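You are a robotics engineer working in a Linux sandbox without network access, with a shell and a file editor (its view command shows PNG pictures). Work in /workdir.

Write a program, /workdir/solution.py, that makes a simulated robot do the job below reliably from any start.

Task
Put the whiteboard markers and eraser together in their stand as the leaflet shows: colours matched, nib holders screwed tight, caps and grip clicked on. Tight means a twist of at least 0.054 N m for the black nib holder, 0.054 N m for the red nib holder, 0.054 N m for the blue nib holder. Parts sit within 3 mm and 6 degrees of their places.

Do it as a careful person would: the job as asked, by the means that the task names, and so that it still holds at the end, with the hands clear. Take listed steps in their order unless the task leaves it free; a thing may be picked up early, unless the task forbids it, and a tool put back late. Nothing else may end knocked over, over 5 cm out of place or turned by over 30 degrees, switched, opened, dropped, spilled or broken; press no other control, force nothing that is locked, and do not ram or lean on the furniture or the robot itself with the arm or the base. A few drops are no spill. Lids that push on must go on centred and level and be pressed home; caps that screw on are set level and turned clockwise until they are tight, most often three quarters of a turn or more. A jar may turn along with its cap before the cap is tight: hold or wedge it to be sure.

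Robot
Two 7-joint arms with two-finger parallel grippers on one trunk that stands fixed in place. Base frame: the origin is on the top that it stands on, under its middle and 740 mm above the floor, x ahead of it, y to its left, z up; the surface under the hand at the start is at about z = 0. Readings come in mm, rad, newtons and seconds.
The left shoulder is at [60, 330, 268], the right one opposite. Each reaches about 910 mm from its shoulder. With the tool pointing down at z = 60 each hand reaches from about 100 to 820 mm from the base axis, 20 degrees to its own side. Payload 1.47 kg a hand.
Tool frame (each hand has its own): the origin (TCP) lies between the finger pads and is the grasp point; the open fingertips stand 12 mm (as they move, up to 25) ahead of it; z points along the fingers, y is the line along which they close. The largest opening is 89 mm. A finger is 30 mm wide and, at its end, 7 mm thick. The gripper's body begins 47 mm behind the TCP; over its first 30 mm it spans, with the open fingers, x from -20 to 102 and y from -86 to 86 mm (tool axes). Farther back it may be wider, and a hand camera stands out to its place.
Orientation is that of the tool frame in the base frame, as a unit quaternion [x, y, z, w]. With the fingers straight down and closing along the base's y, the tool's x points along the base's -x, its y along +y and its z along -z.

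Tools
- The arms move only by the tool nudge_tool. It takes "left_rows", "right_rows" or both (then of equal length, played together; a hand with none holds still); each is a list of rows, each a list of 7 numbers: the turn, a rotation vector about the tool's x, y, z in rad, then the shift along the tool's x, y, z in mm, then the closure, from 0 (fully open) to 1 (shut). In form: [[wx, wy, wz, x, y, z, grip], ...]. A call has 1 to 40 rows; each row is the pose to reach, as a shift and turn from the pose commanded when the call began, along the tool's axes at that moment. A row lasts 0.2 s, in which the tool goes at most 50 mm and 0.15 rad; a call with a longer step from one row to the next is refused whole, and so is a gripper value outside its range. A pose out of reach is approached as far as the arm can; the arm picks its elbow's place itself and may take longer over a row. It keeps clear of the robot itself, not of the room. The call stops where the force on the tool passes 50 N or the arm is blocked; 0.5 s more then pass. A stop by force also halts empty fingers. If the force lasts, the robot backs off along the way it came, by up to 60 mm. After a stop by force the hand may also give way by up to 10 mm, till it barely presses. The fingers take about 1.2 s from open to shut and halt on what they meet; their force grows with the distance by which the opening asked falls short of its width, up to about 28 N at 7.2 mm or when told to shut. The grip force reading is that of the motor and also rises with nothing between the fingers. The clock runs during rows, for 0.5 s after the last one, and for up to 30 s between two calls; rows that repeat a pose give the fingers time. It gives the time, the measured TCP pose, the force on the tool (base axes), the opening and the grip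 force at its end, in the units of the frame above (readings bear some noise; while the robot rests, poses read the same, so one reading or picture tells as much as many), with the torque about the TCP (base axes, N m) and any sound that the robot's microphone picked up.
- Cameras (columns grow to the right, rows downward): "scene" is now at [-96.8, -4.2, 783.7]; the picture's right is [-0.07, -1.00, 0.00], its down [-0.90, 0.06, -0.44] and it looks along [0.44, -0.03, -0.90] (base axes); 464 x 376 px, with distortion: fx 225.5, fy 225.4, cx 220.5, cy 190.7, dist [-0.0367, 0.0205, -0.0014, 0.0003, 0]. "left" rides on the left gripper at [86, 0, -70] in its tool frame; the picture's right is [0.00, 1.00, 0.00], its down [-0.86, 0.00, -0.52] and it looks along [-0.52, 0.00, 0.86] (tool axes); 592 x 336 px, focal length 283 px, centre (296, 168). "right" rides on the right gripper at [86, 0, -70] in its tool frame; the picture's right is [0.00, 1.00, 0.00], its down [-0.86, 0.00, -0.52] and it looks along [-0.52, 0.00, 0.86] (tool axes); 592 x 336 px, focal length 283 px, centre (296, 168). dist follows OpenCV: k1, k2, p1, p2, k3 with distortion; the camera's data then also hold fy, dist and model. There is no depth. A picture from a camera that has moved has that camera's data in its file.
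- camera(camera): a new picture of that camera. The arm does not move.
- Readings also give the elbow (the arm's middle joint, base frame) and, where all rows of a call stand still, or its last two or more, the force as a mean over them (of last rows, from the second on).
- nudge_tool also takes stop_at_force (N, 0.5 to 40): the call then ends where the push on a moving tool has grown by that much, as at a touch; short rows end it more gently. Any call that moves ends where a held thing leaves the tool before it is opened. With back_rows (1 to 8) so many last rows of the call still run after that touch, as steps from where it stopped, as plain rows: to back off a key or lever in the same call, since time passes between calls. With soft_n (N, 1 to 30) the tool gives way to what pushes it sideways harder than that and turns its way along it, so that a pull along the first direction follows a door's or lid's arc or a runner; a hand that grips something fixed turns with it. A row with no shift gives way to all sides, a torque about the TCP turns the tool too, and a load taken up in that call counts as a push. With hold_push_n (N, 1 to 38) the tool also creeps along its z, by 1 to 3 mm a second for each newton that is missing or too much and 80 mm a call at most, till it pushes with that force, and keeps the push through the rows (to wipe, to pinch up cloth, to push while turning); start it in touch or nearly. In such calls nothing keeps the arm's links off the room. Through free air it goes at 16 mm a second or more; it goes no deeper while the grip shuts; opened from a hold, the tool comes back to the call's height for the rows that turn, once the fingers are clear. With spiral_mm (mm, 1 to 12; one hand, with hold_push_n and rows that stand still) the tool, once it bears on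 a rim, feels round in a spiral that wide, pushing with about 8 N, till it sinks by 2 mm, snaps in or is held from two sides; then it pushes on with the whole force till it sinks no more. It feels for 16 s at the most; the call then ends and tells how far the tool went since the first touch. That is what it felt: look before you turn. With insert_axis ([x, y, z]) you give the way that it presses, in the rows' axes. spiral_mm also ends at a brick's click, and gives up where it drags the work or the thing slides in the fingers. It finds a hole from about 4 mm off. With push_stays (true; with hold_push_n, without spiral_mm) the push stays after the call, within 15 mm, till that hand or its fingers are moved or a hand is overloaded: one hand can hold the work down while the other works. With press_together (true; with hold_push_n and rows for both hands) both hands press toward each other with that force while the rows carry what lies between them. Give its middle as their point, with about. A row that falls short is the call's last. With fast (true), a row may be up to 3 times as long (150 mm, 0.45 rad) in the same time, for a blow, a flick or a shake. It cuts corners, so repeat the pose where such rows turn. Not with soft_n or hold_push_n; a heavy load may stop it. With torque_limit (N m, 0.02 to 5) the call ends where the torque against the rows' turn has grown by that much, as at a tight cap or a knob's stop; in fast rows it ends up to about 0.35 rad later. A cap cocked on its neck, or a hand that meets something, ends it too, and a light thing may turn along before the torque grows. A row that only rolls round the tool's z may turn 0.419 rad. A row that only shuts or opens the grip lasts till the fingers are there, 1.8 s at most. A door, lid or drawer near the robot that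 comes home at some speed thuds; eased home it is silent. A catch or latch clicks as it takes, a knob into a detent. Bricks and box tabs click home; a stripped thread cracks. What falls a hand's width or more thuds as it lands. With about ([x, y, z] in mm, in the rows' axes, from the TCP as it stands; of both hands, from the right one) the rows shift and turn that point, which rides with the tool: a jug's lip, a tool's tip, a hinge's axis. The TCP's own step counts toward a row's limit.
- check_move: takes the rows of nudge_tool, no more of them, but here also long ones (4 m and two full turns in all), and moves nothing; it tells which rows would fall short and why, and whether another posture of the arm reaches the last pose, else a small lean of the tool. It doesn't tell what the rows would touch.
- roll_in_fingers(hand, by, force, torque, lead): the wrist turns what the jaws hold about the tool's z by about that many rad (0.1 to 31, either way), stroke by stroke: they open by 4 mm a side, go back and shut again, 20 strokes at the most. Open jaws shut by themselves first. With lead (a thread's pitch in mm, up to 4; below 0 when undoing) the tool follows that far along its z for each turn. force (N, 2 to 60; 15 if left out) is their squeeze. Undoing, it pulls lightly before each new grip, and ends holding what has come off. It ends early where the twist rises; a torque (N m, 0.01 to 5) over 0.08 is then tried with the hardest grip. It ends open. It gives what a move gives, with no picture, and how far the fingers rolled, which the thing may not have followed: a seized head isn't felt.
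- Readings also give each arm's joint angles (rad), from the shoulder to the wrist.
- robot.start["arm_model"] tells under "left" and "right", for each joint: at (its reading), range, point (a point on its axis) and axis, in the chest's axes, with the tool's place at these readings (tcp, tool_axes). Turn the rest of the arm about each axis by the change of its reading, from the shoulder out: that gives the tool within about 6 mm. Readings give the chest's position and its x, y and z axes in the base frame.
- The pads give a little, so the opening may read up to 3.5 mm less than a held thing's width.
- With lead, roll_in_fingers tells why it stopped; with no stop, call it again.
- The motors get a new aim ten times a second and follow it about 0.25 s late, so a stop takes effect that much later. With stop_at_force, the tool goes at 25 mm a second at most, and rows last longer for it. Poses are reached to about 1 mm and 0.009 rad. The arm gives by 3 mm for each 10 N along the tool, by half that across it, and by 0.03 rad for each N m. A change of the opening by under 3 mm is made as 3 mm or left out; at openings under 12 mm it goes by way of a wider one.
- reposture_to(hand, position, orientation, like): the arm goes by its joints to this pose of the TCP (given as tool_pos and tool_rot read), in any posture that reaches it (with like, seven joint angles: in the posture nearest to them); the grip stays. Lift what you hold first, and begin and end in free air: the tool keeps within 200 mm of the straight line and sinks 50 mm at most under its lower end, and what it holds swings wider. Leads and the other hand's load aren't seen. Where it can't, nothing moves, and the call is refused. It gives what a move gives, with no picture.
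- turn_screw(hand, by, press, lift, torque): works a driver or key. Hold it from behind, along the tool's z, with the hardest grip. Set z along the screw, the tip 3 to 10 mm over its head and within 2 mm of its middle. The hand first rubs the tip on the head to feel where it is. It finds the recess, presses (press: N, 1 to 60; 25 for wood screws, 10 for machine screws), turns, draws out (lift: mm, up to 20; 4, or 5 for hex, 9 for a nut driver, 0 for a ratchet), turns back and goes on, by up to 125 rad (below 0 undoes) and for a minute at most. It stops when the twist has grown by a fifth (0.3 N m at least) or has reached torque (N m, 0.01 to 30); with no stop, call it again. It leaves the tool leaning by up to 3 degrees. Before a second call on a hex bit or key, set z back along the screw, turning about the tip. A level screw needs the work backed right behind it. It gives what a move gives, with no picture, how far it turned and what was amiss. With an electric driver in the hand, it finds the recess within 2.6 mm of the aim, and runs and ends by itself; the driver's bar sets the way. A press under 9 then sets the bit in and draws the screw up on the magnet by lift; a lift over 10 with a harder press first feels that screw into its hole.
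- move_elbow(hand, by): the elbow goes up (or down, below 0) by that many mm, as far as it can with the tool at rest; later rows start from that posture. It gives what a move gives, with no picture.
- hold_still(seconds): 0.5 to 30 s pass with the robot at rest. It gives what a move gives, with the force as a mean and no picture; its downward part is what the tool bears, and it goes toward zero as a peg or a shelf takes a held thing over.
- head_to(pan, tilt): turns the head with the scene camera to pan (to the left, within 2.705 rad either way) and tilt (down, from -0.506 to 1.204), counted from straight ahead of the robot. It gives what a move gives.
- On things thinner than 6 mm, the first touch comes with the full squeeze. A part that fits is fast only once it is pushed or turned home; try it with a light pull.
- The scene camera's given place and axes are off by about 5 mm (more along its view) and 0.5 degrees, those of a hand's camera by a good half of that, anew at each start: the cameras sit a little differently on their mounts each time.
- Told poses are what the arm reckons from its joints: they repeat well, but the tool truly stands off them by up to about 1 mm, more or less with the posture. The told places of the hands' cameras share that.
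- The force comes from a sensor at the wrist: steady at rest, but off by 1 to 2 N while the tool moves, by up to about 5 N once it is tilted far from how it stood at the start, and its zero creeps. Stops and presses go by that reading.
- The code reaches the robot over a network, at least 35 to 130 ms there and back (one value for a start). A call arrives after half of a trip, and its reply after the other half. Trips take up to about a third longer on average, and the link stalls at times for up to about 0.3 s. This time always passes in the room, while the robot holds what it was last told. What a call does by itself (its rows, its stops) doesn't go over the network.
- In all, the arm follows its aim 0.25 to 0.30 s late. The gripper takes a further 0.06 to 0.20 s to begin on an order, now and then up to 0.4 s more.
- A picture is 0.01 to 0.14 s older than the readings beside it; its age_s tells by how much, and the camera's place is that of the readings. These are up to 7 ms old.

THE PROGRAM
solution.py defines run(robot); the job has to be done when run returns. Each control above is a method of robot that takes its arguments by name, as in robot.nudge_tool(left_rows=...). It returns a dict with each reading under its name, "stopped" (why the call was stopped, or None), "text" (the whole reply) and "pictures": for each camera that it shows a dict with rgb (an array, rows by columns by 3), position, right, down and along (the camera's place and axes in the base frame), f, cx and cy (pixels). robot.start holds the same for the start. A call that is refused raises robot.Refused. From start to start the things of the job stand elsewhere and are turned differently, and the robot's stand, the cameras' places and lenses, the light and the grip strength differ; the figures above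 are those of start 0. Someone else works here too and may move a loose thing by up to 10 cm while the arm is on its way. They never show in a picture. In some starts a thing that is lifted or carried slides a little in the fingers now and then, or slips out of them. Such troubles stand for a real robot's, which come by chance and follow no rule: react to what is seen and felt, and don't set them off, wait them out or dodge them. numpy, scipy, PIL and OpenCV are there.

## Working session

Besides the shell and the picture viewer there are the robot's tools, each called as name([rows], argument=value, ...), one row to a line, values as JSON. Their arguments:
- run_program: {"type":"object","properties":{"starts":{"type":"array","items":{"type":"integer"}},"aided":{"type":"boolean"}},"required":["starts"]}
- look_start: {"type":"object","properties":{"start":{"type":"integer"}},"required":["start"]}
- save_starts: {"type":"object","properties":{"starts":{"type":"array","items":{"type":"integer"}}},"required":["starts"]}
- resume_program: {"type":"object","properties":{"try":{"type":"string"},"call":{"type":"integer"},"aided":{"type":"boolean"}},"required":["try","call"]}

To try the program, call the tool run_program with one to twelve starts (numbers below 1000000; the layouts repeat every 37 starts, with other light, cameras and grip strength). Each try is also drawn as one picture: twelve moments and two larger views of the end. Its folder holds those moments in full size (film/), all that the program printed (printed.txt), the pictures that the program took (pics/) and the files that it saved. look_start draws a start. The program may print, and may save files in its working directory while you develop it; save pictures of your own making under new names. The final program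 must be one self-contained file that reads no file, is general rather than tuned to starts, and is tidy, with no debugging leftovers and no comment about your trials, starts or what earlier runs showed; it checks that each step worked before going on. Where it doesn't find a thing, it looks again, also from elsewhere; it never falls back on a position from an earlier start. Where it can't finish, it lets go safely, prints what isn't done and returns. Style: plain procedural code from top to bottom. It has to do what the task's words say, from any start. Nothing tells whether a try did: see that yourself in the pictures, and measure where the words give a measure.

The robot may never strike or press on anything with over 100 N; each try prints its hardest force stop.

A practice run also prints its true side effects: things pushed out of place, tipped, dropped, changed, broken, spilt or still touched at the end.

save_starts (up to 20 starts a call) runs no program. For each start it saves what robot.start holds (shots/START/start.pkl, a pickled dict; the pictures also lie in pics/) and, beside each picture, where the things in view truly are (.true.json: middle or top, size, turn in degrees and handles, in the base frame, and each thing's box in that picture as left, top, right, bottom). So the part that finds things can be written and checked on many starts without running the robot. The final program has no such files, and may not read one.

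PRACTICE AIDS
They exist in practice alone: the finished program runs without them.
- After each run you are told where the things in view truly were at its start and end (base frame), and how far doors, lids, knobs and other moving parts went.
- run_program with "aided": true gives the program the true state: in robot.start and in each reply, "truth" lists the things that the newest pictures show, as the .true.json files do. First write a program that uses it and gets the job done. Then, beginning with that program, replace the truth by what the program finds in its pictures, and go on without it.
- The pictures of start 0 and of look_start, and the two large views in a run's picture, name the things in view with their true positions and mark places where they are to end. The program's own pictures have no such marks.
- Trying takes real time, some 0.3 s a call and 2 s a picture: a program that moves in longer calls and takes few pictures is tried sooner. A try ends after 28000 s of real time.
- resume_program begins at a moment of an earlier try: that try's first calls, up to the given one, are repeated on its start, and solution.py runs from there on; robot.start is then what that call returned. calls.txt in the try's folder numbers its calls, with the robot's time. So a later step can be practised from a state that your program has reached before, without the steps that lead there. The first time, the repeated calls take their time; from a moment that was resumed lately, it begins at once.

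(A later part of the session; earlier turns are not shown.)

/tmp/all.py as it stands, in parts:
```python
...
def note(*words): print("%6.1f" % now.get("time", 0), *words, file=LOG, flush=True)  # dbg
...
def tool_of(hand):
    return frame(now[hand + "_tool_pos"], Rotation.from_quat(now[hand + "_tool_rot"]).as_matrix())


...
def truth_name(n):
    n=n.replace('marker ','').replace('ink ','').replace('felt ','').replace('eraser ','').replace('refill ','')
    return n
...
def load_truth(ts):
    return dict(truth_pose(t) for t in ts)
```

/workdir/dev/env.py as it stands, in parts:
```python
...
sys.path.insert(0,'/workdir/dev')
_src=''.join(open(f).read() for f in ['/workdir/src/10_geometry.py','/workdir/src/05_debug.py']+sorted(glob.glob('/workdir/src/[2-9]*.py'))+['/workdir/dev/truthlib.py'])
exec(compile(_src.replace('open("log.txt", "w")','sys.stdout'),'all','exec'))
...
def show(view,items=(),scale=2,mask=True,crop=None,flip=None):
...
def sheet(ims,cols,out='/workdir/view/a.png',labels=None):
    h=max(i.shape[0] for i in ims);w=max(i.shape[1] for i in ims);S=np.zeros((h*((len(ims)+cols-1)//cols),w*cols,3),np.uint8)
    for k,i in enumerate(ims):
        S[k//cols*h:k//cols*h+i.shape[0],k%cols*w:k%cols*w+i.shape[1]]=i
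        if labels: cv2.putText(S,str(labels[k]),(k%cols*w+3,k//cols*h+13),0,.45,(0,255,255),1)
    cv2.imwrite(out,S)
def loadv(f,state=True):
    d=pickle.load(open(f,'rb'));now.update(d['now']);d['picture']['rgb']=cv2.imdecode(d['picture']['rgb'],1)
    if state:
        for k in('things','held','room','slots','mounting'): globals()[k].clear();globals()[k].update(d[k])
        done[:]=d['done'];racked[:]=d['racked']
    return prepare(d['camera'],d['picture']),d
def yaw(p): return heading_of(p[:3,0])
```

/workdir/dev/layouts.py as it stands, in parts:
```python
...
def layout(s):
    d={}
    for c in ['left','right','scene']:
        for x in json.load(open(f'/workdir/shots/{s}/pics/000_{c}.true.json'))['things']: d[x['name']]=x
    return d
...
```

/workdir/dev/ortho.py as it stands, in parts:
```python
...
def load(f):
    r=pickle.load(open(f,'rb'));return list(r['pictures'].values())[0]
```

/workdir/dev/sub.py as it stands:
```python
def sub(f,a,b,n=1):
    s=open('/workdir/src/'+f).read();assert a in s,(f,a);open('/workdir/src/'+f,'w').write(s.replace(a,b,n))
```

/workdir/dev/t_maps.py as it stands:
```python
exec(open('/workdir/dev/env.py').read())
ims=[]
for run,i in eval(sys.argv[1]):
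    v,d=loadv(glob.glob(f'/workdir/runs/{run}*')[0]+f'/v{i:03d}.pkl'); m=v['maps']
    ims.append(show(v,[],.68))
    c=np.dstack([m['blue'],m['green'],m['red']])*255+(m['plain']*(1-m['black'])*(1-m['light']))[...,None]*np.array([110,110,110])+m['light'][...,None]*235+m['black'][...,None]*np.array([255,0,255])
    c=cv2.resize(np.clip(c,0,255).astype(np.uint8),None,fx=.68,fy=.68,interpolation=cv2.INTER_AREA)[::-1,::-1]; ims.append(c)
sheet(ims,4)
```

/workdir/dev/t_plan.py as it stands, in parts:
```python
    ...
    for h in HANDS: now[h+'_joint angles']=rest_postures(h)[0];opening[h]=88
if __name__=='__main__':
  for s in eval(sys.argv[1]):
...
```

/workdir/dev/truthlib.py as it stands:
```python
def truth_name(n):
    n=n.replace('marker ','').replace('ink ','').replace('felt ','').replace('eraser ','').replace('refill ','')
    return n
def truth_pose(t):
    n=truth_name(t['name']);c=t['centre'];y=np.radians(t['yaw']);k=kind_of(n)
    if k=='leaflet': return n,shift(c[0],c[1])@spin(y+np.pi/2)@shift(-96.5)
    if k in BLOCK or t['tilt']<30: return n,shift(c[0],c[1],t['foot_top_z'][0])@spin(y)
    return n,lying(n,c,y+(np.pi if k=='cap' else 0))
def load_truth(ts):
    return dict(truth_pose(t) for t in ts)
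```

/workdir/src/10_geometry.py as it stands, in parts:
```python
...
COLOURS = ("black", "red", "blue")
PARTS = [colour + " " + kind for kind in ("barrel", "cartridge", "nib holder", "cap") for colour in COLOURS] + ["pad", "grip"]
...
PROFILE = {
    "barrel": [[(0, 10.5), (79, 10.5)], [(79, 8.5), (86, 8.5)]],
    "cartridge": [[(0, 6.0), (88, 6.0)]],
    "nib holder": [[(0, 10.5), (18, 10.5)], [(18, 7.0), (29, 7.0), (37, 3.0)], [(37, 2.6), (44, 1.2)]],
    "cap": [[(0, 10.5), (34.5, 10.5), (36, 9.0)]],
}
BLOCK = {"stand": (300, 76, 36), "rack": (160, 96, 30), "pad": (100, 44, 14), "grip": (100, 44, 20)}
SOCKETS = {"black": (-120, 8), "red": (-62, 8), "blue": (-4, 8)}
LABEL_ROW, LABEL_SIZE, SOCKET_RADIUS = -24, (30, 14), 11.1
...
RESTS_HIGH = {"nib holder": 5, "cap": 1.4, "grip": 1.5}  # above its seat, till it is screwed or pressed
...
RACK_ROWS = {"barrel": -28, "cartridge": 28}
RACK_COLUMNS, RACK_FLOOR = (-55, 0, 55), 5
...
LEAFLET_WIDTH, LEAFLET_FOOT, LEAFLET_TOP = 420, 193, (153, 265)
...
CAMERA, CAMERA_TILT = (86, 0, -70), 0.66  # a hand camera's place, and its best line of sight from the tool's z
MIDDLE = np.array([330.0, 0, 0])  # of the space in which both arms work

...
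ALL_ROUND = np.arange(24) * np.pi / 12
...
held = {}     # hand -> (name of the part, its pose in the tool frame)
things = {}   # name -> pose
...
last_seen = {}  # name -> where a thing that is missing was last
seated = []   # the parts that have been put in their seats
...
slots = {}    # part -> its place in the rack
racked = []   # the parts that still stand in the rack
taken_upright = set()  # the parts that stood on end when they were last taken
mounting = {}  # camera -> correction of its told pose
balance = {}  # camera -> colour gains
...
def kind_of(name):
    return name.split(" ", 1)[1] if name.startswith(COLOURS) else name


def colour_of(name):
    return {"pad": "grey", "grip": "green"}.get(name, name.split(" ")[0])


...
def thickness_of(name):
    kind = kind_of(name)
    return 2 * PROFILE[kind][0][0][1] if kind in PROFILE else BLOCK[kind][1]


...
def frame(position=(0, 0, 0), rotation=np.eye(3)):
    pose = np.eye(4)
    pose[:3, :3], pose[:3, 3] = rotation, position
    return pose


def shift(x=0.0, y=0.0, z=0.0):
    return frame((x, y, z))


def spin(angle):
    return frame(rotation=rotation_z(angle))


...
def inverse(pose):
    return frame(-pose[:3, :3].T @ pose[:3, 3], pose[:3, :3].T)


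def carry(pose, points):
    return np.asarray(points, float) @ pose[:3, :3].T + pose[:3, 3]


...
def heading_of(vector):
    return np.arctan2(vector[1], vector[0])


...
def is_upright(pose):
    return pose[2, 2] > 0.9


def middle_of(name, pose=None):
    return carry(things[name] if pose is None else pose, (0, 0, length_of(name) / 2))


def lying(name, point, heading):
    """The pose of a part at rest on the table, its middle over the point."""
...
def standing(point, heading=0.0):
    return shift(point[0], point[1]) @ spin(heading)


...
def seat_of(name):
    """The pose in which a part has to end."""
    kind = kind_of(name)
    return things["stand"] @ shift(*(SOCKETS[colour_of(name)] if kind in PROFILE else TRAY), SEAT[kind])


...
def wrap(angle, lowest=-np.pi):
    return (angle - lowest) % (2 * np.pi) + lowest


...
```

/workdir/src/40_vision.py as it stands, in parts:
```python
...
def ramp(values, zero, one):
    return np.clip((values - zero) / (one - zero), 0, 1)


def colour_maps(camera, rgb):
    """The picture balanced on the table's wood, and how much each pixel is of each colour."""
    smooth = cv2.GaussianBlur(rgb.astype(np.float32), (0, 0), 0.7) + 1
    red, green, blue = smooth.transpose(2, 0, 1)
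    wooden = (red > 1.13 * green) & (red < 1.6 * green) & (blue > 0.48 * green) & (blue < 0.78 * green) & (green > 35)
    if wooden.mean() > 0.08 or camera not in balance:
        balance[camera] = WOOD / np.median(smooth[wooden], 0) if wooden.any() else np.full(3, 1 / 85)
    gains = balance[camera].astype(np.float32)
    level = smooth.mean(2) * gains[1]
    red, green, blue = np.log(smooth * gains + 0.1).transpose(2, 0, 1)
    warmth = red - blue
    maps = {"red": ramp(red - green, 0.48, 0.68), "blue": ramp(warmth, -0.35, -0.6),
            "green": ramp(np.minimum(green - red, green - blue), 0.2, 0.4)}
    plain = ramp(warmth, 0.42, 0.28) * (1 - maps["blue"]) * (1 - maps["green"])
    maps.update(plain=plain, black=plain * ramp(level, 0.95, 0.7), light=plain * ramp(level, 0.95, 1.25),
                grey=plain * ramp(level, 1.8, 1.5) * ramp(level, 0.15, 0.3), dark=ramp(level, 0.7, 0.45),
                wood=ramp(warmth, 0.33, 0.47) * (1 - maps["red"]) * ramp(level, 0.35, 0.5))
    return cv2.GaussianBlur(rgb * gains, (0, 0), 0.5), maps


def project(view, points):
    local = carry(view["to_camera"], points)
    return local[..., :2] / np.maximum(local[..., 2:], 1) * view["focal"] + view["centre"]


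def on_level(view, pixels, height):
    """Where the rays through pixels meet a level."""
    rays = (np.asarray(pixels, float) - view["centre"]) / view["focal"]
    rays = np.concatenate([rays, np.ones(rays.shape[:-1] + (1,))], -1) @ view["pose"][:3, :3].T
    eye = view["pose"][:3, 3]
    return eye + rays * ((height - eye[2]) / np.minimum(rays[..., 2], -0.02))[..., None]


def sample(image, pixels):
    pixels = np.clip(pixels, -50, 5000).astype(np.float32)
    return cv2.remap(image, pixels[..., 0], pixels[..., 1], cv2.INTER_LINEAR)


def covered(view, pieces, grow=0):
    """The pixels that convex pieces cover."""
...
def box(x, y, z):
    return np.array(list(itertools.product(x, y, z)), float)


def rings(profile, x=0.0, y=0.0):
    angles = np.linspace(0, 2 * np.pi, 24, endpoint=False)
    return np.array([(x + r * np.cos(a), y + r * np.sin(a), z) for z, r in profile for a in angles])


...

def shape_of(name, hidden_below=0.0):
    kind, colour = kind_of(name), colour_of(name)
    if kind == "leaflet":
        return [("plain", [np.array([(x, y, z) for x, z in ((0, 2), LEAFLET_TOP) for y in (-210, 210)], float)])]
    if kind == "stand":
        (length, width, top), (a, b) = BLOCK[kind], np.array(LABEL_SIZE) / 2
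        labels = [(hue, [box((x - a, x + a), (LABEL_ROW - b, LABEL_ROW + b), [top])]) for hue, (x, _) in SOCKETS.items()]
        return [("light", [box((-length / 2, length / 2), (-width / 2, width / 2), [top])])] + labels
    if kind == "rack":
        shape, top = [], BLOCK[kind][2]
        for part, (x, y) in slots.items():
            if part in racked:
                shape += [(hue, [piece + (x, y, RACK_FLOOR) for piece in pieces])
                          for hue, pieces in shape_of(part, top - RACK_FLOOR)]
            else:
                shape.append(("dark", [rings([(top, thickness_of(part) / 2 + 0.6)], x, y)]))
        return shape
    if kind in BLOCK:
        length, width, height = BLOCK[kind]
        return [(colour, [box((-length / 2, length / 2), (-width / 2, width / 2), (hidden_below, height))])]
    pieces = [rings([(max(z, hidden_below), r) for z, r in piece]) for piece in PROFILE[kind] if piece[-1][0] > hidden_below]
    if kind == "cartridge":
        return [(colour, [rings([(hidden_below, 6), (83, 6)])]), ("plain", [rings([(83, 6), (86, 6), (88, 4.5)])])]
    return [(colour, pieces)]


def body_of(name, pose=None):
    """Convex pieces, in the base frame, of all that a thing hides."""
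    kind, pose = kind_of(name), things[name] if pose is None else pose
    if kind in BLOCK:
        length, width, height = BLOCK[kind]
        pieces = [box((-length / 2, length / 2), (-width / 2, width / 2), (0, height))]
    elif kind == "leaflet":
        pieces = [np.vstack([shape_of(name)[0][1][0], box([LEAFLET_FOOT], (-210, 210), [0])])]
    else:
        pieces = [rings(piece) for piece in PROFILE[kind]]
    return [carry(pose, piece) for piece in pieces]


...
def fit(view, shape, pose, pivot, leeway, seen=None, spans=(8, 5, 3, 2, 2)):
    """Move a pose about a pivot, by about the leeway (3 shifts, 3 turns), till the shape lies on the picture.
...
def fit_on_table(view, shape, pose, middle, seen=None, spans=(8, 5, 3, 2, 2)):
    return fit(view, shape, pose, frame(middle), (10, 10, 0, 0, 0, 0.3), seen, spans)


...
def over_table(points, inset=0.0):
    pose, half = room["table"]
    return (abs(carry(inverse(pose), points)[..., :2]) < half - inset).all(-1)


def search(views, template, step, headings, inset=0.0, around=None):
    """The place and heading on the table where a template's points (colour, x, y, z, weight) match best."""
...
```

View /workdir/view/a.png

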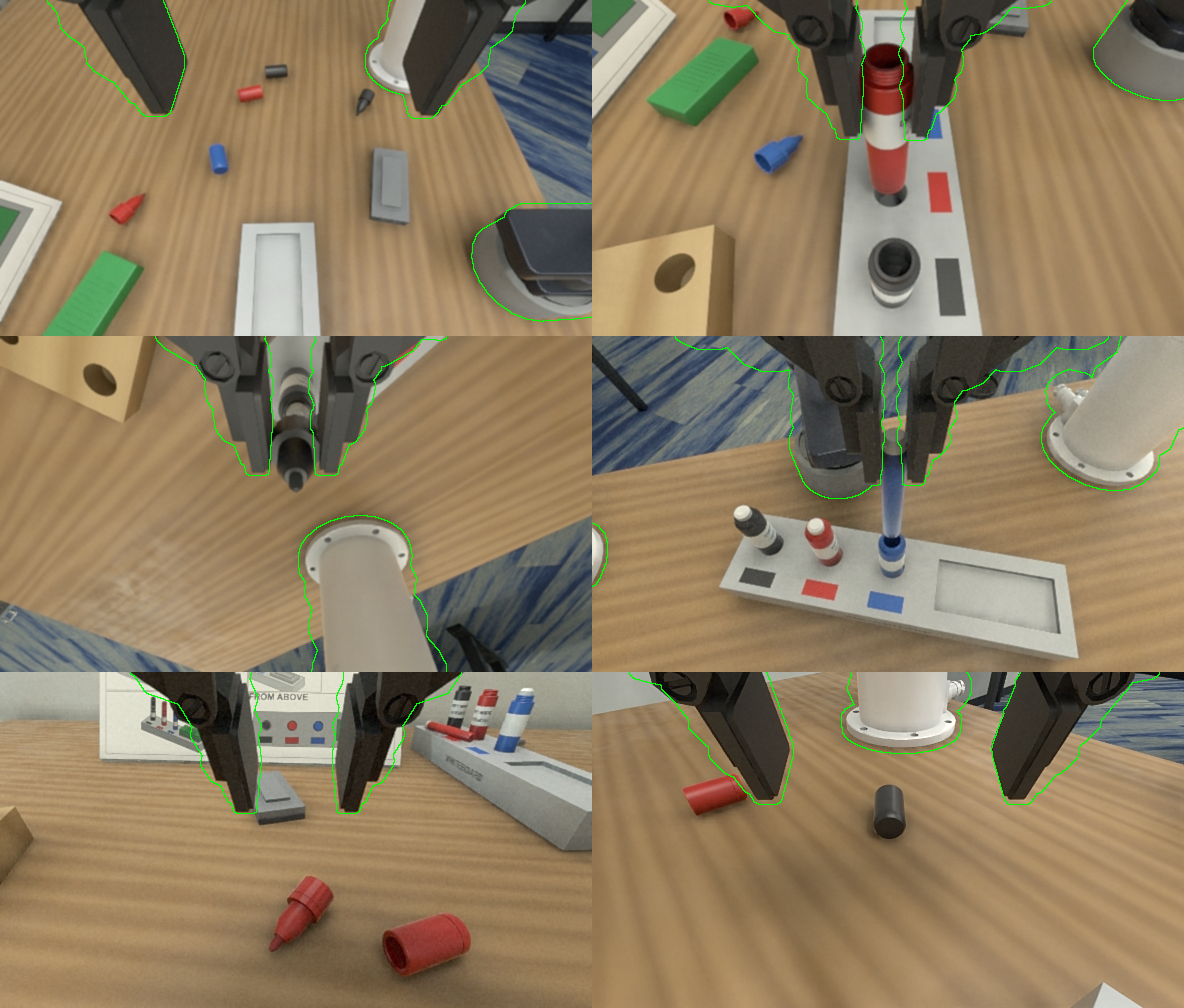

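```bash
cd /workdir; cp src/45_recognition.py dev/45_oracle.py; cat > src/45_recognition.py <<'EOF'
# ------------------------------------------------------------------------------------ recognition

def lose_track(name, keep_in_rack=False):
    if name in things:
        last_seen[name] = things.pop(name)[:3, 3]
    if name in racked and not keep_in_rack:
        racked.remove(name)


def range_of(view, points):
    return np.linalg.norm(points - view["pose"][:3, 3], axis=-1)


def beside(view, names):
    """The pixels that show neither these things, nor the robot, nor what it holds."""
    pieces = [piece for name in names if name in things for piece in body_of(name)]
    pieces += [piece for hand, (name, grasp) in held.items() for piece in body_of(name, tool_of(hand) @ grasp)]
    return view["seen"] * (1 - covered(view, pieces, 3))


def well_seen(view, cells):
    """Whether a small part on each of these spots of the table would have been found."""
    seen = beside(view, ["stand", "rack", "leaflet"] + seated + racked)
    around = [sample(seen, project(view, cells + offset)[None])[0] > 0.9 for offset in box((-12, 12), (-12, 12), [0])]
    return np.all(around, 0) & (range_of(view, cells) < FAR)


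def place_holder(name, pose):
    """Note where the stand or the rack is, and with it all that stands in it."""
    things[name] = pose
    for part in seated if name == "stand" else []:
        things[part] = shift(z=0 if part in done else RESTS_HIGH.get(kind_of(part), 0)) @ seat_of(part)
    for part in racked if name == "rack" else []:
        things[part] = pose @ shift(*slots[part], RACK_FLOOR)


def template_of(name):
    """Points by which the stand or the rack is told from all else: colour, x, y, z, weight."""
    top = BLOCK[name][2]
    if name == "stand":
        template = [(hue, x + dx, LABEL_ROW, top, 2) for hue, (x, _) in SOCKETS.items() for dx in (-8, 0, 8)]
        template += [("light", x, y, top, 0.7) for x in (-143, -91, -33, 25, 143) for y in (-30, 0, 30)]
        return template + [("wood", x, y, top, 0.4) for x in (-120, -40, 40, 120) for y in (-75, 75)]
    template = []
    for part, (x, y) in slots.items():
        template += [("wood", x + dx, y, top, 0.25) for dx in (-22, 22)]
        if part not in racked:
            template += [("dark", x, y, top, 1), ("wood", x, y, 90, 0.5)]
        elif kind_of(part) == "barrel":
            template += [("wood", x, y, z, -0.7) for z in (42, 66, 90)]
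        else:
            template += [("light", x, y, 90, 2)]
    return template


def sort_rack(view):
    """Tell by their colours which part stands in which slot of the rack."""
    for part in racked:
        pieces = [carry(things[part], piece) for piece in shape_of(part, BLOCK["rack"][2])[0][1]]
        mine = covered(view, pieces) * beside(view, [other for other in racked if other != part])
        votes[slots[part]] = votes.get(slots[part], 0) + np.array([(mine * view["maps"][hue]).sum() for hue in COLOURS])
    for kind in RACK_ROWS:
        parts = [part for part in racked if kind_of(part) == kind]
        orders = itertools.permutations([slots[part] for part in parts])
        slots.update(zip(parts, max(orders, key=lambda order: sum(
            votes[slot][COLOURS.index(colour_of(part))] / (votes[slot].sum() + 30) for part, slot in zip(parts, order)))))


def match_holder(view, name, pose):
    """Fit the stand or the rack to a picture: the pose, the share of its edges that fit, the share in sight."""
    seen = beside(view, [part for part in seated if name == "stand"] + [part for part in racked if name == "stand"])
    return fit(view, shape_of(name), pose, pose, (10, 10, 0, 0, 0, 0.1), seen)


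def find_holders(views):
    for name in ("stand", "rack"):
        if name not in things and (name == "stand" or racked):
            score, pose = search(views, template_of(name), 4, np.radians(np.arange(0, 360, 3)))
            note("search", name, "%.2f" % score, pose[:2, 3], yaw(pose))  # dbg
EOF
cat > /tmp/e.py <<'EOF'
exec(open('/workdir/dev/sub.py').read())
sub('10_geometry.py','''racked = []   # the parts that still stand in the rack
''','''racked = []   # the parts that still stand in the rack
votes = {}    # slot of the rack -> how much of each colour was seen in it
''')
sub('10_geometry.py','''MIDDLE = np.array''','''NEAR, FAR = 330, 540  # how far off a camera places a part well, and how far off it still finds it
MIDDLE = np.array''')
EOF
python3 /tmp/e.py
cat >> dev/env.py <<'EOF'
def rack_of(T):
    a,b=T['blue barrel'][:3,3],T['red barrel'][:3,3]; c=T['blue cartridge'][:3,3]; k=T['black barrel'][:3,3]
    p=(c+k)/2;p[2]=0; return frame(p)@spin(heading_of(b-a))
def default_slots():
    slots.update({c+' '+k:(x,RACK_ROWS[k]) for k,cs in(('barrel',('blue','black','red')),('cartridge',('red','blue','black'))) for c,x in zip(cs,RACK_COLUMNS)})
def files(run): return sorted(glob.glob(f'/workdir/runs/{run}/v*.pkl'))
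def loadx(f):
    v,d=loadv(f); seated[:]=d.get('seated',d['done']); T=load_truth(d['truth'] or [])
    return v,d,T
EOF
cat > dev/t_stand.py <<'EOF'
exec(open('/workdir/dev/env.py').read())
for run in sys.argv[1:]:
  print(run)
  for f in files(run)[:6]:
    v,d,T=loadx(f); s=int(run.split('start')[1]); L=load_truth(layout(s).values()); default_slots()
    out=f[-7:-4]
    for name,true in(('stand',L['stand']),('rack',rack_of(L))):
        t=time.time();sc,p=search([v],template_of(name),4,np.radians(np.arange(0,360,3)));t=time.time()-t
        q,sup,sight=match_holder(v,name,p)
        e=lambda p:'%5.1f %5.1f %5.1f'%(*(inverse(true)@p)[:2,3],np.degrees(wrap(yaw(p)-yaw(true))))
        out+=f' | {name} {sc:.2f} {e(p)} -> {e(q)} sup {sup:.2f} sight {sight:.2f} r{range_of(v,true[:3,3]):.0f} {t:.1f}s'
    print(out)
EOF
python3 dev/t_stand.py 019_start0 019_start5 019_start8 018_start2
```

```text
019_start0
001 | stand 0.91   3.0   0.9  -1.0 ->  -0.7   0.1   0.3 sup 0.96 sight 0.86 r387 0.4s | rack 0.81 175.5  61.2 159.2 -> 174.8  65.3 161.6 sup 0.03 sight 0.87 r452 0.3s
002 | stand 0.14 679.6 485.2 -16.0 -> 679.6 485.1 -15.8 sup 0.26 sight 0.10 r327 0.4s | rack 0.53 261.5 -36.0 -20.8 -> 261.7 -37.5 -19.4 sup 0.05 sight 0.60 r424 0.4s
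003 | stand 0.90  -5.0   1.1   2.0 ->  -2.8  -0.4   0.5 sup 0.95 sight 0.79 r454 0.4s | rack 0.98  -3.0  -3.4  -2.8 ->  -3.3  -2.8  -0.1 sup 0.42 sight 1.00 r400 0.3s
004 | stand 0.29 671.1  -2.7 -85.0 -> 667.9  -1.6 -87.6 sup 0.29 sight 0.45 r484 0.4s | rack 0.91 772.4 -137.8  72.2 -> 762.7 -128.2  74.7 sup 0.04 sight 1.00 r530 0.3s
005 | stand 0.99  -1.1  -3.0  -1.0 ->  -1.2  -1.3   0.1 sup 0.98 sight 0.97 r427 0.4s | rack 0.82 133.6 -238.0 168.2 -> 134.5 -236.3 170.7 sup 0.00 sight 1.00 r541 0.3s
006 | stand 0.40  -5.2 -10.9  -7.0 ->  -2.0   2.3   0.3 sup 0.90 sight 0.31 r355 0.3s | rack 0.94   0.9  -4.4   0.2 ->  -2.0  -2.4  -0.3 sup 0.23 sight 0.93 r248 0.3s
019_start5
001 | stand 0.95  -0.0  -2.2   2.0 ->   1.1  -1.6   0.2 sup 0.97 sight 0.88 r423 0.3s | rack 0.82 268.4 -266.2 -28.2 -> 268.9 -262.8 -29.4 sup 0.08 sight 1.00 r530 0.3s
002 | stand 0.97   7.2   1.3  -1.0 ->   2.7  -0.8   0.2 sup 0.97 sight 0.94 r442 0.4s | rack 0.81  -4.8   2.4  -1.2 ->  -0.4   0.5   0.4 sup 0.44 sight 0.98 r379 0.3s
003 | stand 0.69   5.4   4.9   2.0 ->   1.0   4.3   0.3 sup 0.98 sight 0.54 r582 0.3s | rack 0.79 272.5 -210.3 -31.2 -> 274.1 -204.2 -30.1 sup 0.04 sight 0.92 r672 0.3s
004 | stand 0.35 -16.2 -14.6 -175.0 -> -19.6  -3.0 -178.7 sup 0.60 sight 0.26 r383 0.3s | rack 0.80  -5.1  -1.6   1.8 ->  -1.4   0.8   0.2 sup 0.44 sight 0.89 r240 0.3s
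005 | stand 0.35  -1.8   1.4   2.0 ->   1.3  -0.6   0.3 sup 0.99 sight 0.39 r291 0.3s | rack 0.58 244.0 -216.3 -133.2 -> 244.1 -214.5 -135.0 sup 0.05 sight 0.55 r554 0.3s
006 | stand 0.90  -1.8   1.4   2.0 ->   1.2  -0.6   0.3 sup 0.90 sight 0.78 r320 0.4s | rack 0.62 233.3 -307.7 -58.2 -> 234.6 -309.5 -55.0 sup 0.03 sight 0.81 r569 0.3s
019_start8
001 | stand 0.99   2.3   1.7   1.0 ->  -0.5  -0.1   0.0 sup 0.98 sight 1.00 r438 0.4s | rack 0.83 513.2 -61.5  73.6 -> 512.7 -62.7  73.0 sup 0.05 sight 1.00 r576 0.3s
002 | stand 0.95   1.7  -2.3   1.0 ->  -0.1  -4.6   0.2 sup 0.88 sight 0.97 r422 0.3s | rack 0.83 365.9 141.2 148.6 -> 372.1 142.4 147.5 sup 0.05 sight 1.00 r439 0.3s
003 | stand 0.37 -235.8 -542.5  46.0 -> -236.9 -538.5  47.0 sup 0.19 sight 0.48 r467 0.3s | rack 0.82   5.5   6.8   1.6 ->   3.0   2.8   0.1 sup 0.51 sight 0.76 r488 0.3s
004 | stand 0.95  -5.7   2.8   1.0 ->  -2.9   0.9  -0.1 sup 0.89 sight 0.95 r391 0.3s | rack 0.78 573.2 -19.2 -106.4 -> 576.3 -15.6 -112.5 sup 0.08 sight 0.95 r815 0.3s
005 | stand 0.20 406.0 -660.9 -167.0 -> 406.0 -660.9 -167.0 sup 0.00 sight 0.19 r463 0.4s | rack 0.75   1.8   8.5  -1.4 ->   1.9   3.4   0.0 sup 0.40 sight 0.88 r398 0.4s
006 | stand 0.21 243.8 -234.2 166.0 -> 253.3 -234.9 165.7 sup 0.00 sight 0.07 r652 0.4s | rack 0.34 202.0 -418.6 -28.4 -> 201.2 -423.8 -27.0 sup 0.01 sight 0.76 r704 0.4s
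018_start2
001 | stand 0.99   3.9  -2.2   0.0 ->   2.9  -0.1  -0.2 sup 0.92 sight 0.98 r394 0.3s | rack 0.78 166.5 297.5 -100.1 -> 165.0 302.1 -101.1 sup 0.03 sight 0.87 r470 0.3s
002 | stand 0.70  -0.1  -2.0   0.0 ->   2.6  -0.9  -0.2 sup 0.99 sight 0.74 r368 0.3s | rack 0.92 235.8 234.9 -157.1 -> 234.1 239.6 -158.5 sup 0.05 sight 0.96 r448 0.3s
003 | stand 0.19 -58.1  37.1 -96.0 -> -57.7  31.0 -95.9 sup 0.14 sight 0.13 r421 0.3s | rack 0.77   3.1  -3.2   4.9 ->   2.2  -0.9   0.5 sup 0.41 sight 0.80 r258 0.3s
004 | stand 0.53   7.9  -2.4 -15.0 ->   5.5  -1.9 -13.7 sup 0.15 sight 0.42 r278 0.3s | rack 0.68 179.1  50.4  22.9 -> 180.2  47.5  19.9 sup 0.04 sight 0.71 r267 0.3s
005 | stand 0.68   0.1   2.0   0.0 ->   1.6  -2.0  -0.2 sup 0.86 sight 0.61 r310 0.3s | rack 0.73   6.9  -2.1   1.9 ->   3.7  -0.1   0.7 sup 0.43 sight 0.53 r299 0.3s
006 | stand 0.87  -4.1  -1.8   0.0 ->   0.4  -1.8  -0.1 sup 0.97 sight 0.74 r359 0.3s | rack 0.76  -0.7  -4.4   1.9 ->   3.0  -0.9   0.5 sup 0.43 sight 0.62 r232 0.3s
```

```bash
cd /workdir; python3 dev/t_maps.py "[('019_start0',3),('019_start0',6),('019_start5',4),('019_start5',10),('019_start8',5),('019_start8',7),('018_start2',3),('018_start2',14),('019_start0',22),('019_start8',20)]"
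```

```text
(no output)
```

View /workdir/view/a.png

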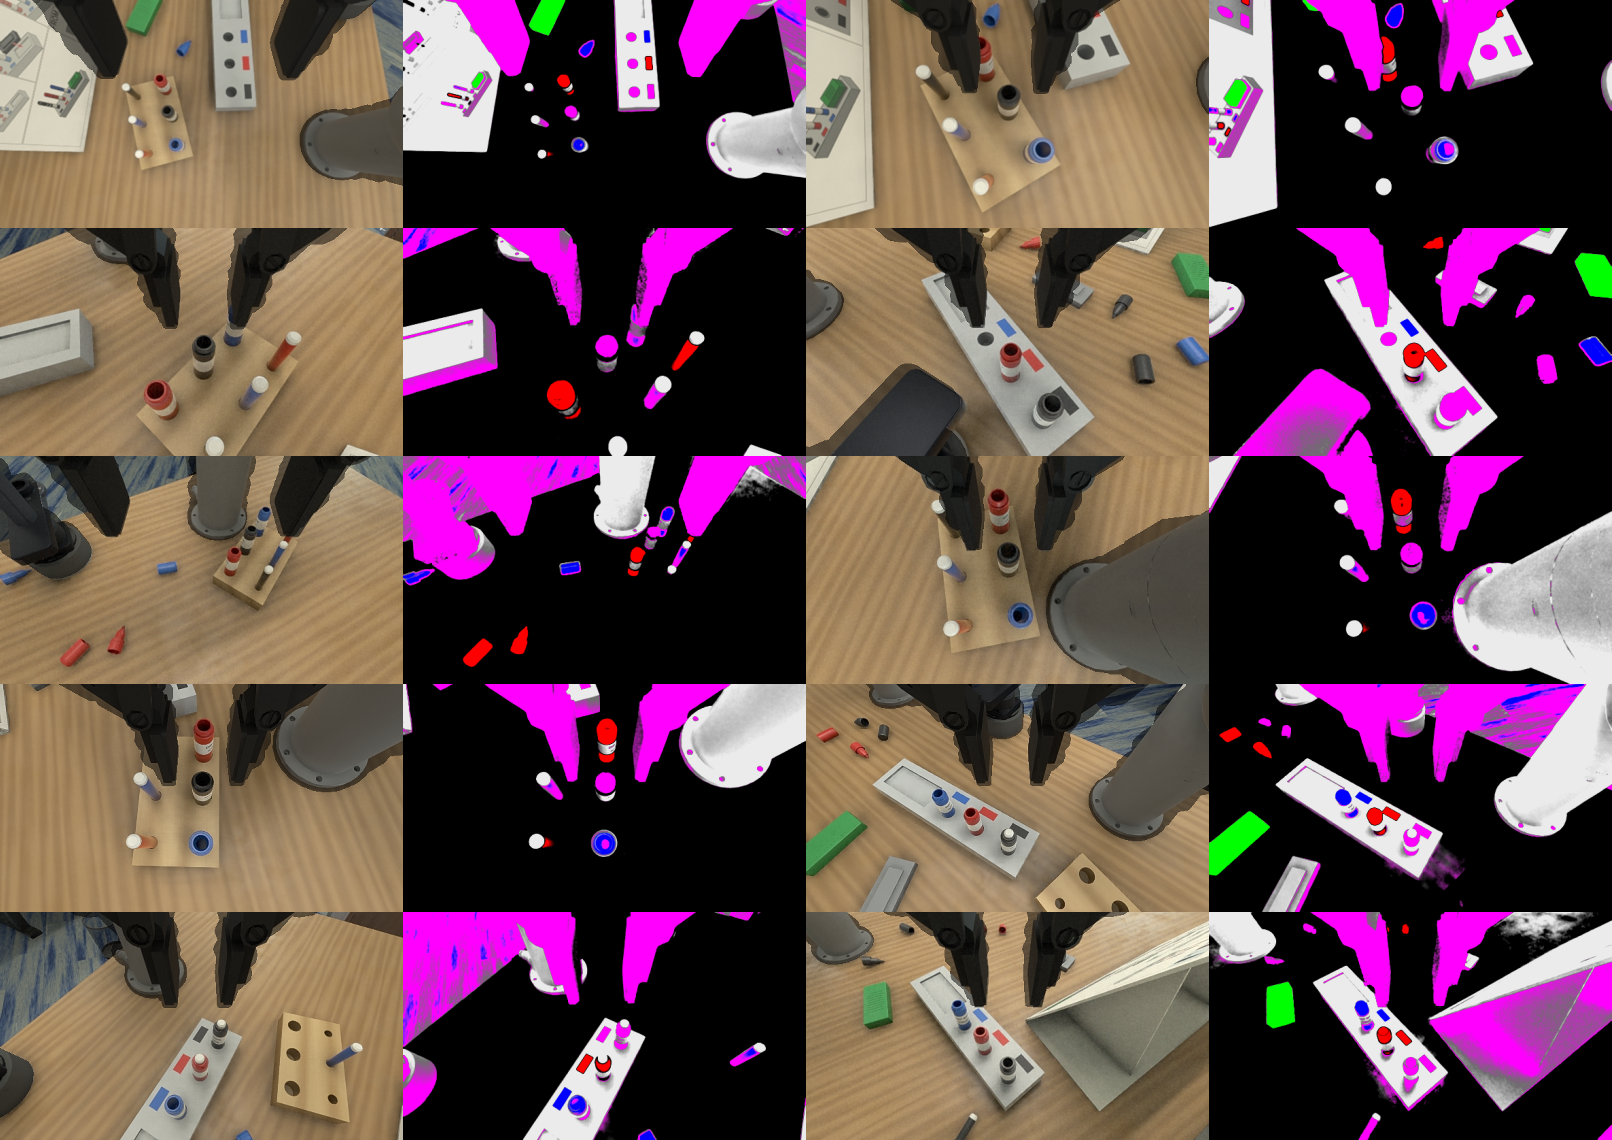

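```bash
cd /workdir; cat > /tmp/e.py <<'EOF'
exec(open('/workdir/dev/sub.py').read())
sub('40_vision.py','''    maps.update(plain=plain, black=plain * ramp(level, 0.95, 0.7), light=plain * ramp(level, 0.95, 1.25),
                grey=plain * ramp(level, 1.8, 1.5) * ramp(level, 0.15, 0.3), dark=ramp(level, 0.7, 0.45),
                wood=ramp(warmth, 0.33, 0.47) * (1 - maps["red"]) * ramp(level, 0.35, 0.5))
''','''    wood = ramp(warmth, 0.33, 0.47) * (1 - maps["red"]) * ramp(level, 0.35, 0.5)
    maps.update(plain=plain, black=plain * ramp(level, 0.95, 0.7), light=plain * ramp(level, 0.95, 1.25),
                dark=ramp(level, 0.7, 0.45), wood=wood, any=1 - wood)
''')
sub('10_geometry.py','{"pad": "grey", "grip": "green"}','{"pad": "plain", "grip": "green"}')
s=open('/workdir/src/40_vision.py').read()
a=s.index('def shape_of(');b=s.index('def body_of(')
s=s[:a]+'''def shape_of(name):
    """How a thing looks, its largest patch of colour first."""
    kind, colour = kind_of(name), colour_of(name)
    if kind == "leaflet":
        return [("plain", [np.array([(x, y, z) for x, z in ((0, 2), LEAFLET_TOP) for y in (-210, 210)], float)])]
    if kind == "stand":
        (length, width, top), (a, b) = BLOCK[kind], np.array(LABEL_SIZE) / 2
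        labels = [(hue, [box((x - a, x + a), (LABEL_ROW - b, LABEL_ROW + b), [top])]) for hue, (x, _) in SOCKETS.items()]
        return [("light", [box((-length / 2, length / 2), (-width / 2, width / 2), [top])])] + labels
    if kind == "rack":
        return [(hue, [piece + (x, y, RACK_FLOOR) for piece in pieces]) for part, (x, y) in slots.items()
                for hue, pieces in [racked_shape_of(part)]]
    if kind == "barrel":
        return [(colour, [rings([(0, 10.5), (BAND[0], 10.5)])]), ("any", body_of(name, np.eye(4)))]
    if kind == "cartridge":
        return [(colour, [rings([(0, 6), (WHITE_END[0][0], 6)])]), ("light", [rings(WHITE_END)])]
    return [(colour, body_of(name, np.eye(4)))]


def racked_shape_of(name):
    """What shows well of a part in the rack, or of its empty slot."""
    if name not in racked:
        return "dark", [rings([(BLOCK["rack"][2] - RACK_FLOOR, thickness_of(name) / 2 + 0.6)])]
    if kind_of(name) == "cartridge":
        return shape_of(name)[1]
    return "any", [np.maximum(piece, (-99, -99, BAND[0])) for piece in body_of(name, np.eye(4))]


'''+s[b:]
open('/workdir/src/40_vision.py','w').write(s)
sub('10_geometry.py','''BLOCK = {''','''BAND, WHITE_END = (43, 66), [(83, 6), (86, 6), (88, 4.5)]  # a barrel's label, a cartridge's upper end
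BLOCK = {''')
EOF
python3 /tmp/e.py
cat > src/45_recognition.py <<'EOF'
# ------------------------------------------------------------------------------------ recognition

def lose_track(name, keep_in_rack=False):
    if name in things:
        last_seen[name] = things.pop(name)[:3, 3]
    if name in racked and not keep_in_rack:
        racked.remove(name)


def range_of(view, points):
    return np.linalg.norm(points - view["pose"][:3, 3], axis=-1)


def beside(view, names, loads=True):
    """The pixels that show neither these things, nor the robot, nor what it holds."""
    pieces = [piece for name in names if name in things for piece in body_of(name)]
    pieces += [piece for hand, (name, grasp) in held.items() if loads for piece in body_of(name, tool_of(hand) @ grasp)]
    return view["seen"] * (1 - covered(view, pieces, 3))


def well_seen(view, cells):
    """Whether a small part on each of these spots of the table would have been found."""
    seen = beside(view, ["stand", "rack", "leaflet"] + seated + racked)
    around = [sample(seen, project(view, cells + offset)[None])[0] > 0.9 for offset in box((-12, 12), (-12, 12), [0])]
    return np.all(around, 0) & (range_of(view, cells) < FAR)


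def place_holder(name, pose):
    """Note where the stand or the rack is, and with it all that stands in it."""
    things[name] = pose
    for part in seated if name == "stand" else []:
        things[part] = shift(z=0 if part in done else RESTS_HIGH.get(kind_of(part), 0)) @ seat_of(part)
    for part in racked if name == "rack" else []:
        things[part] = pose @ shift(*slots[part], RACK_FLOOR)


def template_of(name):
    """Points by which the stand or the rack is told from all else: colour, x, y, z, weight."""
    top = BLOCK[name][2]
    if name == "stand":
        template = [(hue, x + dx, LABEL_ROW, top, 2) for hue, (x, _) in SOCKETS.items() for dx in (-8, 0, 8)]
        template += [("light", x, y, top, 0.7) for x in (-143, -91, -33, 25, 143) for y in (-30, 0, 30)]
        return template + [("wood", x, y, top, 0.4) for x in (-120, -40, 40, 120) for y in (-75, 75)]
    template = []
    for part, (x, y) in slots.items():
        if part not in racked:
            template += [("dark", x, y, top, 1)] + [("wood", x + dx, y, top, 0.25) for dx in (-20, 20)]
        elif kind_of(part) == "barrel":
            template += [("any", x, y, z, 0.6) for z in (55, 75, 90)] + [("wood", x + dx, y, 90, 0.5) for dx in (-26, 26)]
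        else:
            template += [("light", x, y, 90, 2)] + [("wood", x + dx, y, 90, 0.5) for dx in (-20, 20)]
    return template


def match_holder(view, name, pose, spans=(8, 5, 3, 2, 2)):
    """Fit the stand or the rack to a picture: the pose, the share of its edges that fit, the share in sight."""
    others = [other for other in things if other not in (name, *(racked if name == "rack" else ()))
              and (other in seated + racked + ["stand"] or range_of(view, things[other][:3, 3]) < range_of(view, pose[:3, 3]))]
    return fit(view, shape_of(name), pose, pose, (10, 10, 0, 0, 0, 0.1), beside(view, others), spans)


def free_sight(view):
    """The pixels in which a loose part may show: the table, and the bare tops of the stand and the rack."""
    pixels = np.stack(np.meshgrid(*map(np.arange, view["seen"].shape[::-1])), -1)
    seen = beside(view, ["stand", "rack"]) * over_table(on_level(view, pixels, 10), -10)
    for name in ("stand", "rack"):
        if name in things:
            marks = [carry(things[name], piece) for _, pieces in shape_of(name)[name == "stand":] for piece in pieces]
            marks += [carry(things[name], rings([(BLOCK[name][2], SOCKET_RADIUS)], *spot)) for spot in SOCKETS.values() if name == "stand"]
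            seen = np.maximum(seen, covered(view, [body_of(name)[0][1::2]]) * (1 - covered(view, marks, 3)))
    return seen * beside(view, ["leaflet"] + seated + racked)


def patch_of(view, name, pose):
    return covered(view, [carry(pose, piece) for piece in shape_of(name)[0][1]])


def overlap(first, second, seen):
    return (first * second * seen).sum() / ((np.maximum(first, second) * seen).sum() + 1e-6)


def level_under(view, pixel):
    """The height of what a loose part that shows at a pixel would lie on."""
    for name in ("stand", "rack"):
        if name in things:
            spot = carry(inverse(things[name]), on_level(view, pixel, BLOCK[name][2] + 8))
            if (abs(spot[:2]) < np.array(BLOCK[name][:2]) / 2 - 2).all():
                return BLOCK[name][2]
    return 0.0


def centre_of(mask):
    moments = cv2.moments(mask)
    return np.array([moments["m10"], moments["m01"]]) / max(moments["m00"], 1e-6)


def explain(view, seen, blob, name):
    """The resting pose in which a part looks most like a blob, and how like: (score, pose)."""
    pixel = centre_of(blob)
    level = level_under(view, pixel)
    height = level + thickness_of(name) / (2 if kind_of(name) in PROFILE else 5)
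    point = on_level(view, pixel, height)
    if not 0.3 < blob.sum() / (patch_of(view, name, shift(z=level) @ lying(name, point, 0)).sum() + 1) < 3:
        return 0, None
    guesses = []
    for pose in [lying(name, point, heading) for heading in ALL_ROUND[::2]] + [standing(point)]:
        pose = shift(z=level) @ pose
        for _ in range(2):
            pose = shift(*(point - on_level(view, centre_of(patch_of(view, name, pose) * seen), height))) @ pose
        guesses.append((overlap(patch_of(view, name, pose), blob, seen), pose))
    found = []
    for likeness, pose in sorted(guesses, key=lambda guess: -guess[0])[:3]:
        if likeness > 0.5:
            pose, support, sight = fit_on_table(view, shape_of(name), pose, middle_of(name, pose), seen, (4, 3, 2, 2))
            found.append((overlap(patch_of(view, name, pose), blob, seen) * (0.5 + 0.5 * support) * (sight > 0.5), pose, support, sight))
    return max(found, key=lambda guess: guess[0], default=(0, None))


def sightings(view, seen, names):
    """The loose parts that a picture shows: name -> pose."""
    found, kernel = [], np.ones((3, 3), np.uint8)
    for colour in {colour_of(name) for name in names}:
        mask = cv2.morphologyEx((view["maps"][colour] * seen > 0.5).astype(np.uint8), cv2.MORPH_OPEN, kernel[1:, 1:])
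        count, labels, boxes, centres = cv2.connectedComponentsWithStats(cv2.morphologyEx(mask, cv2.MORPH_CLOSE, kernel))
        for label in range(1, count):
            if boxes[label, 4] > 40 and range_of(view, on_level(view, centres[label], 10)) < FAR + 40:
                blob = (labels == label).astype(np.float32)
                found += [(*explain(view, seen, blob, name), name) for name in names if colour_of(name) == colour]
    return found
EOF
cat > dev/t_loose.py <<'EOF'
exec(open('/workdir/dev/env.py').read())
from multiprocessing import Pool
cv2.setNumThreads(1)
def one(f):
    v,d,T=loadx(f); s=int(f.split('start')[1].split('/')[0]); L=load_truth(layout(s).values()); default_slots()
    if 'stand' in T: things['stand']=T['stand']
    things.setdefault('stand',L['stand']); things['rack']=rack_of(L)
    for n in T:
        if n not in done+racked and n!='leaflet' and kind_of(n) in PROFILE and T[n][2,3]>7 and is_upright(T[n]) and n not in [h[0] for h in held.values()]: seated.append(n); things[n]=T[n]
    for n in('pad','grip'):
        if n in T and T[n][2,3]>20 and n not in [h[0] for h in held.values()] and n not in seated: seated.append(n); things[n]=T[n]
    for n in racked: things[n]=L[n]
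    names=[n for n in PARTS if n not in seated+racked+[h[0] for h in held.values()]]
    t=time.time();seen=free_sight(v);F=sightings(v,seen,names);t=time.time()-t
    out=[]
    for x in F:
        if x[0]>0.2:
            sc,p,sup,sight,n=x; m=middle_of(n,p); ct={truth_name(t['name']):np.array(t['centre']) for t in d['truth']}
            e=m-ct[n] if n in ct else np.full(3,999.)
            k=0 if kind_of(n) in BLOCK else 2
            a=np.degrees(wrap(heading_of(p[:3,k])-heading_of(T[n][:3,k]))) if n in T else 0
            if kind_of(n)!='nib holder': a=(a+90)%180-90
            out.append(dict(f=f,n=n,sc=sc,sup=sup,sight=sight,e=e,a=a,r=range_of(v,m),p=p,up=is_upright(p) and k==2,loc=inverse(tool_of(v['camera']))[:3,:3]@e))
    miss=[(f,n,range_of(v,T[n][:3,3]),(patch_of(v,n,T[n])*seen).sum()/(patch_of(v,n,T[n]).sum()+1)) for n in names if n in T and well_seen(v,middle_of(n,T[n])[None])[0] and not any(o['n']==n and np.linalg.norm(o['e'])<12 and o['sc']>.6 for o in out)]
    return out,miss,t
if __name__=='__main__':
    fs=[f for run in sys.argv[1:] for f in files(run)]
    R=Pool().map(one,fs); pickle.dump(R,open('/tmp/loose.pkl','wb'))
    O=[o for r in R for o in r[0]]; print(len(fs),'pics; time mean %.2f max %.2f'%(np.mean([r[2] for r in R]),max(r[2] for r in R)))
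    for n in sorted({o['n'] for o in O}):
        g=[o for o in O if o['n']==n and np.linalg.norm(o['e'])<12]; b=[o for o in O if o['n']==n and np.linalg.norm(o['e'])>=12]
        c=[o for o in g if o['r']<260 and o['sc']>.6]
        print('%-17s true %3d sc'%(n,len(g)),np.percentile([o['sc'] for o in g] or [0],[0,5,25,50]),'false %3d'%len(b),np.percentile([o['sc'] for o in b] or [0],[50,90,100]),'near %d err'%len(c),np.percentile([np.linalg.norm(o['e'][:2]) for o in c] or [0],[50,90,100]))
    M=[m for r in R for m in r[1]]; print('missed',len(M))
    for m in M[:40]: print(m[0][14:],m[1],'r%.0f vis %.2f'%m[2:])
EOF
nproc; time python3 dev/t_loose.py 019_start0 019_start5 019_start8 018_start2
```

```text
2
285 pics; time mean 0.44 max 1.74
black cap         true  51 sc [0.41 0.46 0.55 0.63] false  66 [0.47 0.6  0.7 ] near 2 err [3.12 3.58 3.7 ]
black nib holder  true  33 sc [0.46 0.54 0.58 0.63] false  97 [0.52 0.62 0.73] near 3 err [0.89 1.02 1.06]
blue cap          true  96 sc [0.36 0.48 0.62 0.73] false  72 [0.49 0.63 0.67] near 13 err [2.43 4.47 4.88]
blue nib holder   true  67 sc [0.43 0.48 0.58 0.64] false  65 [0.6  0.67 0.77] near 19 err [2.61 3.69 4.81]
grip              true  97 sc [0.34 0.61 0.67 0.71] false   3 [0.51 0.61 0.63] near 9 err [4.32 6.28 6.78]
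pad               true  96 sc [0.46 0.7  0.8  0.87] false  66 [0.41 0.64 0.88] near 7 err [1.85 2.17 2.24]
red cap           true  79 sc [0.71 0.76 0.81 0.83] false  44 [0.57 0.67 0.81] near 24 err [2.21 3.88 4.48]
red cartridge     true   0 sc [0. 0. 0. 0.] false   1 [0.3 0.3 0.3] near 0 err [0. 0. 0.]
red nib holder    true  46 sc [0.54 0.64 0.73 0.76] false  31 [0.62 0.67 0.74] near 6 err [1.69 2.15 2.34]
missed 65
019_start0/v002.pkl black nib holder r456 vis 1.00
019_start0/v002.pkl black cap r484 vis 1.00
019_start0/v003.pkl blue nib holder r432 vis 1.00
019_start0/v004.pkl black cap r445 vis 1.00
019_start0/v005.pkl blue nib holder r498 vis 0.97
019_start0/v026.pkl black nib holder r419 vis 1.00
019_start0/v026.pkl blue nib holder r496 vis 1.00
019_start0/v028.pkl blue nib holder r367 vis 1.00
019_start0/v029.pkl black cap r435 vis 1.00
019_start0/v030.pkl black cap r261 vis 1.00
019_start0/v034.pkl blue nib holder r311 vis 1.00
019_start0/v039.pkl blue nib holder r396 vis 1.00
019_start0/v041.pkl blue nib holder r398 vis 1.00
019_start0/v043.pkl blue nib holder r402 vis 1.00
019_start0/v045.pkl blue nib holder r415 vis 0.99
019_start0/v047.pkl blue nib holder r408 vis 1.00
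019_start0/v049.pkl black cap r462 vis 1.00
019_start0/v051.pkl black cap r506 vis 1.00
019_start0/v053.pkl black cap r170 vis 1.00
019_start0/v054.pkl black cap r181 vis 1.00
019_start0/v058.pkl blue cap r230 vis 1.00
019_start0/v060.pkl blue cap r417 vis 1.00
019_start0/v066.pkl blue cap r416 vis 1.00
019_start0/v068.pkl blue cap r418 vis 1.00
019_start0/v069.pkl blue cap r170 vis 1.00
019_start0/v070.pkl blue cap r418 vis 1.00
019_start0/v071.pkl blue cap r165 vis 1.00
019_start0/v073.pkl blue cap r165 vis 1.00
019_start5/v002.pkl black cap r464 vis 1.00
019_start5/v021.pkl red cartridge r258 vis 1.00
019_start5/v031.pkl blue nib holder r519 vis 1.00
019_start5/v047.pkl black cap r206 vis 1.00
019_start5/v048.pkl black cap r173 vis 1.00
019_start5/v052.pkl blue cap r273 vis 1.00
019_start5/v053.pkl blue cap r239 vis 1.00
019_start5/v053.pkl pad r395 vis 1.00
019_start8/v005.pkl blue nib holder r498 vis 1.00
019_start8/v006.pkl black nib holder r447 vis 1.00
019_start8/v028.pkl black nib holder r458 vis 1.00
019_start8/v029.pkl black nib holder r481 vis 1.00
real	1m14.697s
user	2m20.998s
sys	0m2.477s
```

```bash
cd /workdir; cat > dev/t_lc.py <<'EOF'
exec(open('/workdir/dev/env.py').read())
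R=pickle.load(open('/tmp/loose.pkl','rb')); O=[o for r in R for o in r[0]]
sel=[o for o in O if eval(sys.argv[1])]; N=int(sys.argv[2]) if len(sys.argv)>2 else 16
sel=[sel[i] for i in np.unique(np.linspace(0,len(sel)-1,N).astype(int))]
ims=[];lab=[]
for o in sel:
    v,d,T=loadx(o['f']); m=middle_of(o['n'],o['p']); sc=o['r']/283*(3.2 if kind_of(o['n']) in PROFILE else 1.4)
    ims.append(show(v,[(shape_of(o['n']),o['p'],(0,255,0))],sc,False,(m,95))); lab.append('%s %.2f s%.2f'%(o['n'][:9],o['sc'],o['sup']))
    w=dict(v,rgb=np.repeat(v['maps'][colour_of(o['n'])][...,None],3,2)*1.5)
    ims.append(show(w,[(shape_of(o['n']),o['p'],(0,255,0))],sc,False,(m,95))); lab.append('%s/%s r%.0f e%.1f'%(o['f'].split('start')[1].split('/')[0],o['f'][-7:-4],o['r'],np.linalg.norm(o['e'])))
sheet(ims,8,labels=lab)
EOF
python3 dev/t_lc.py "np.linalg.norm(o['e'])<12 and o['r']<240 and 'red' not in o['n']" 24
```

```text
(no output)
```

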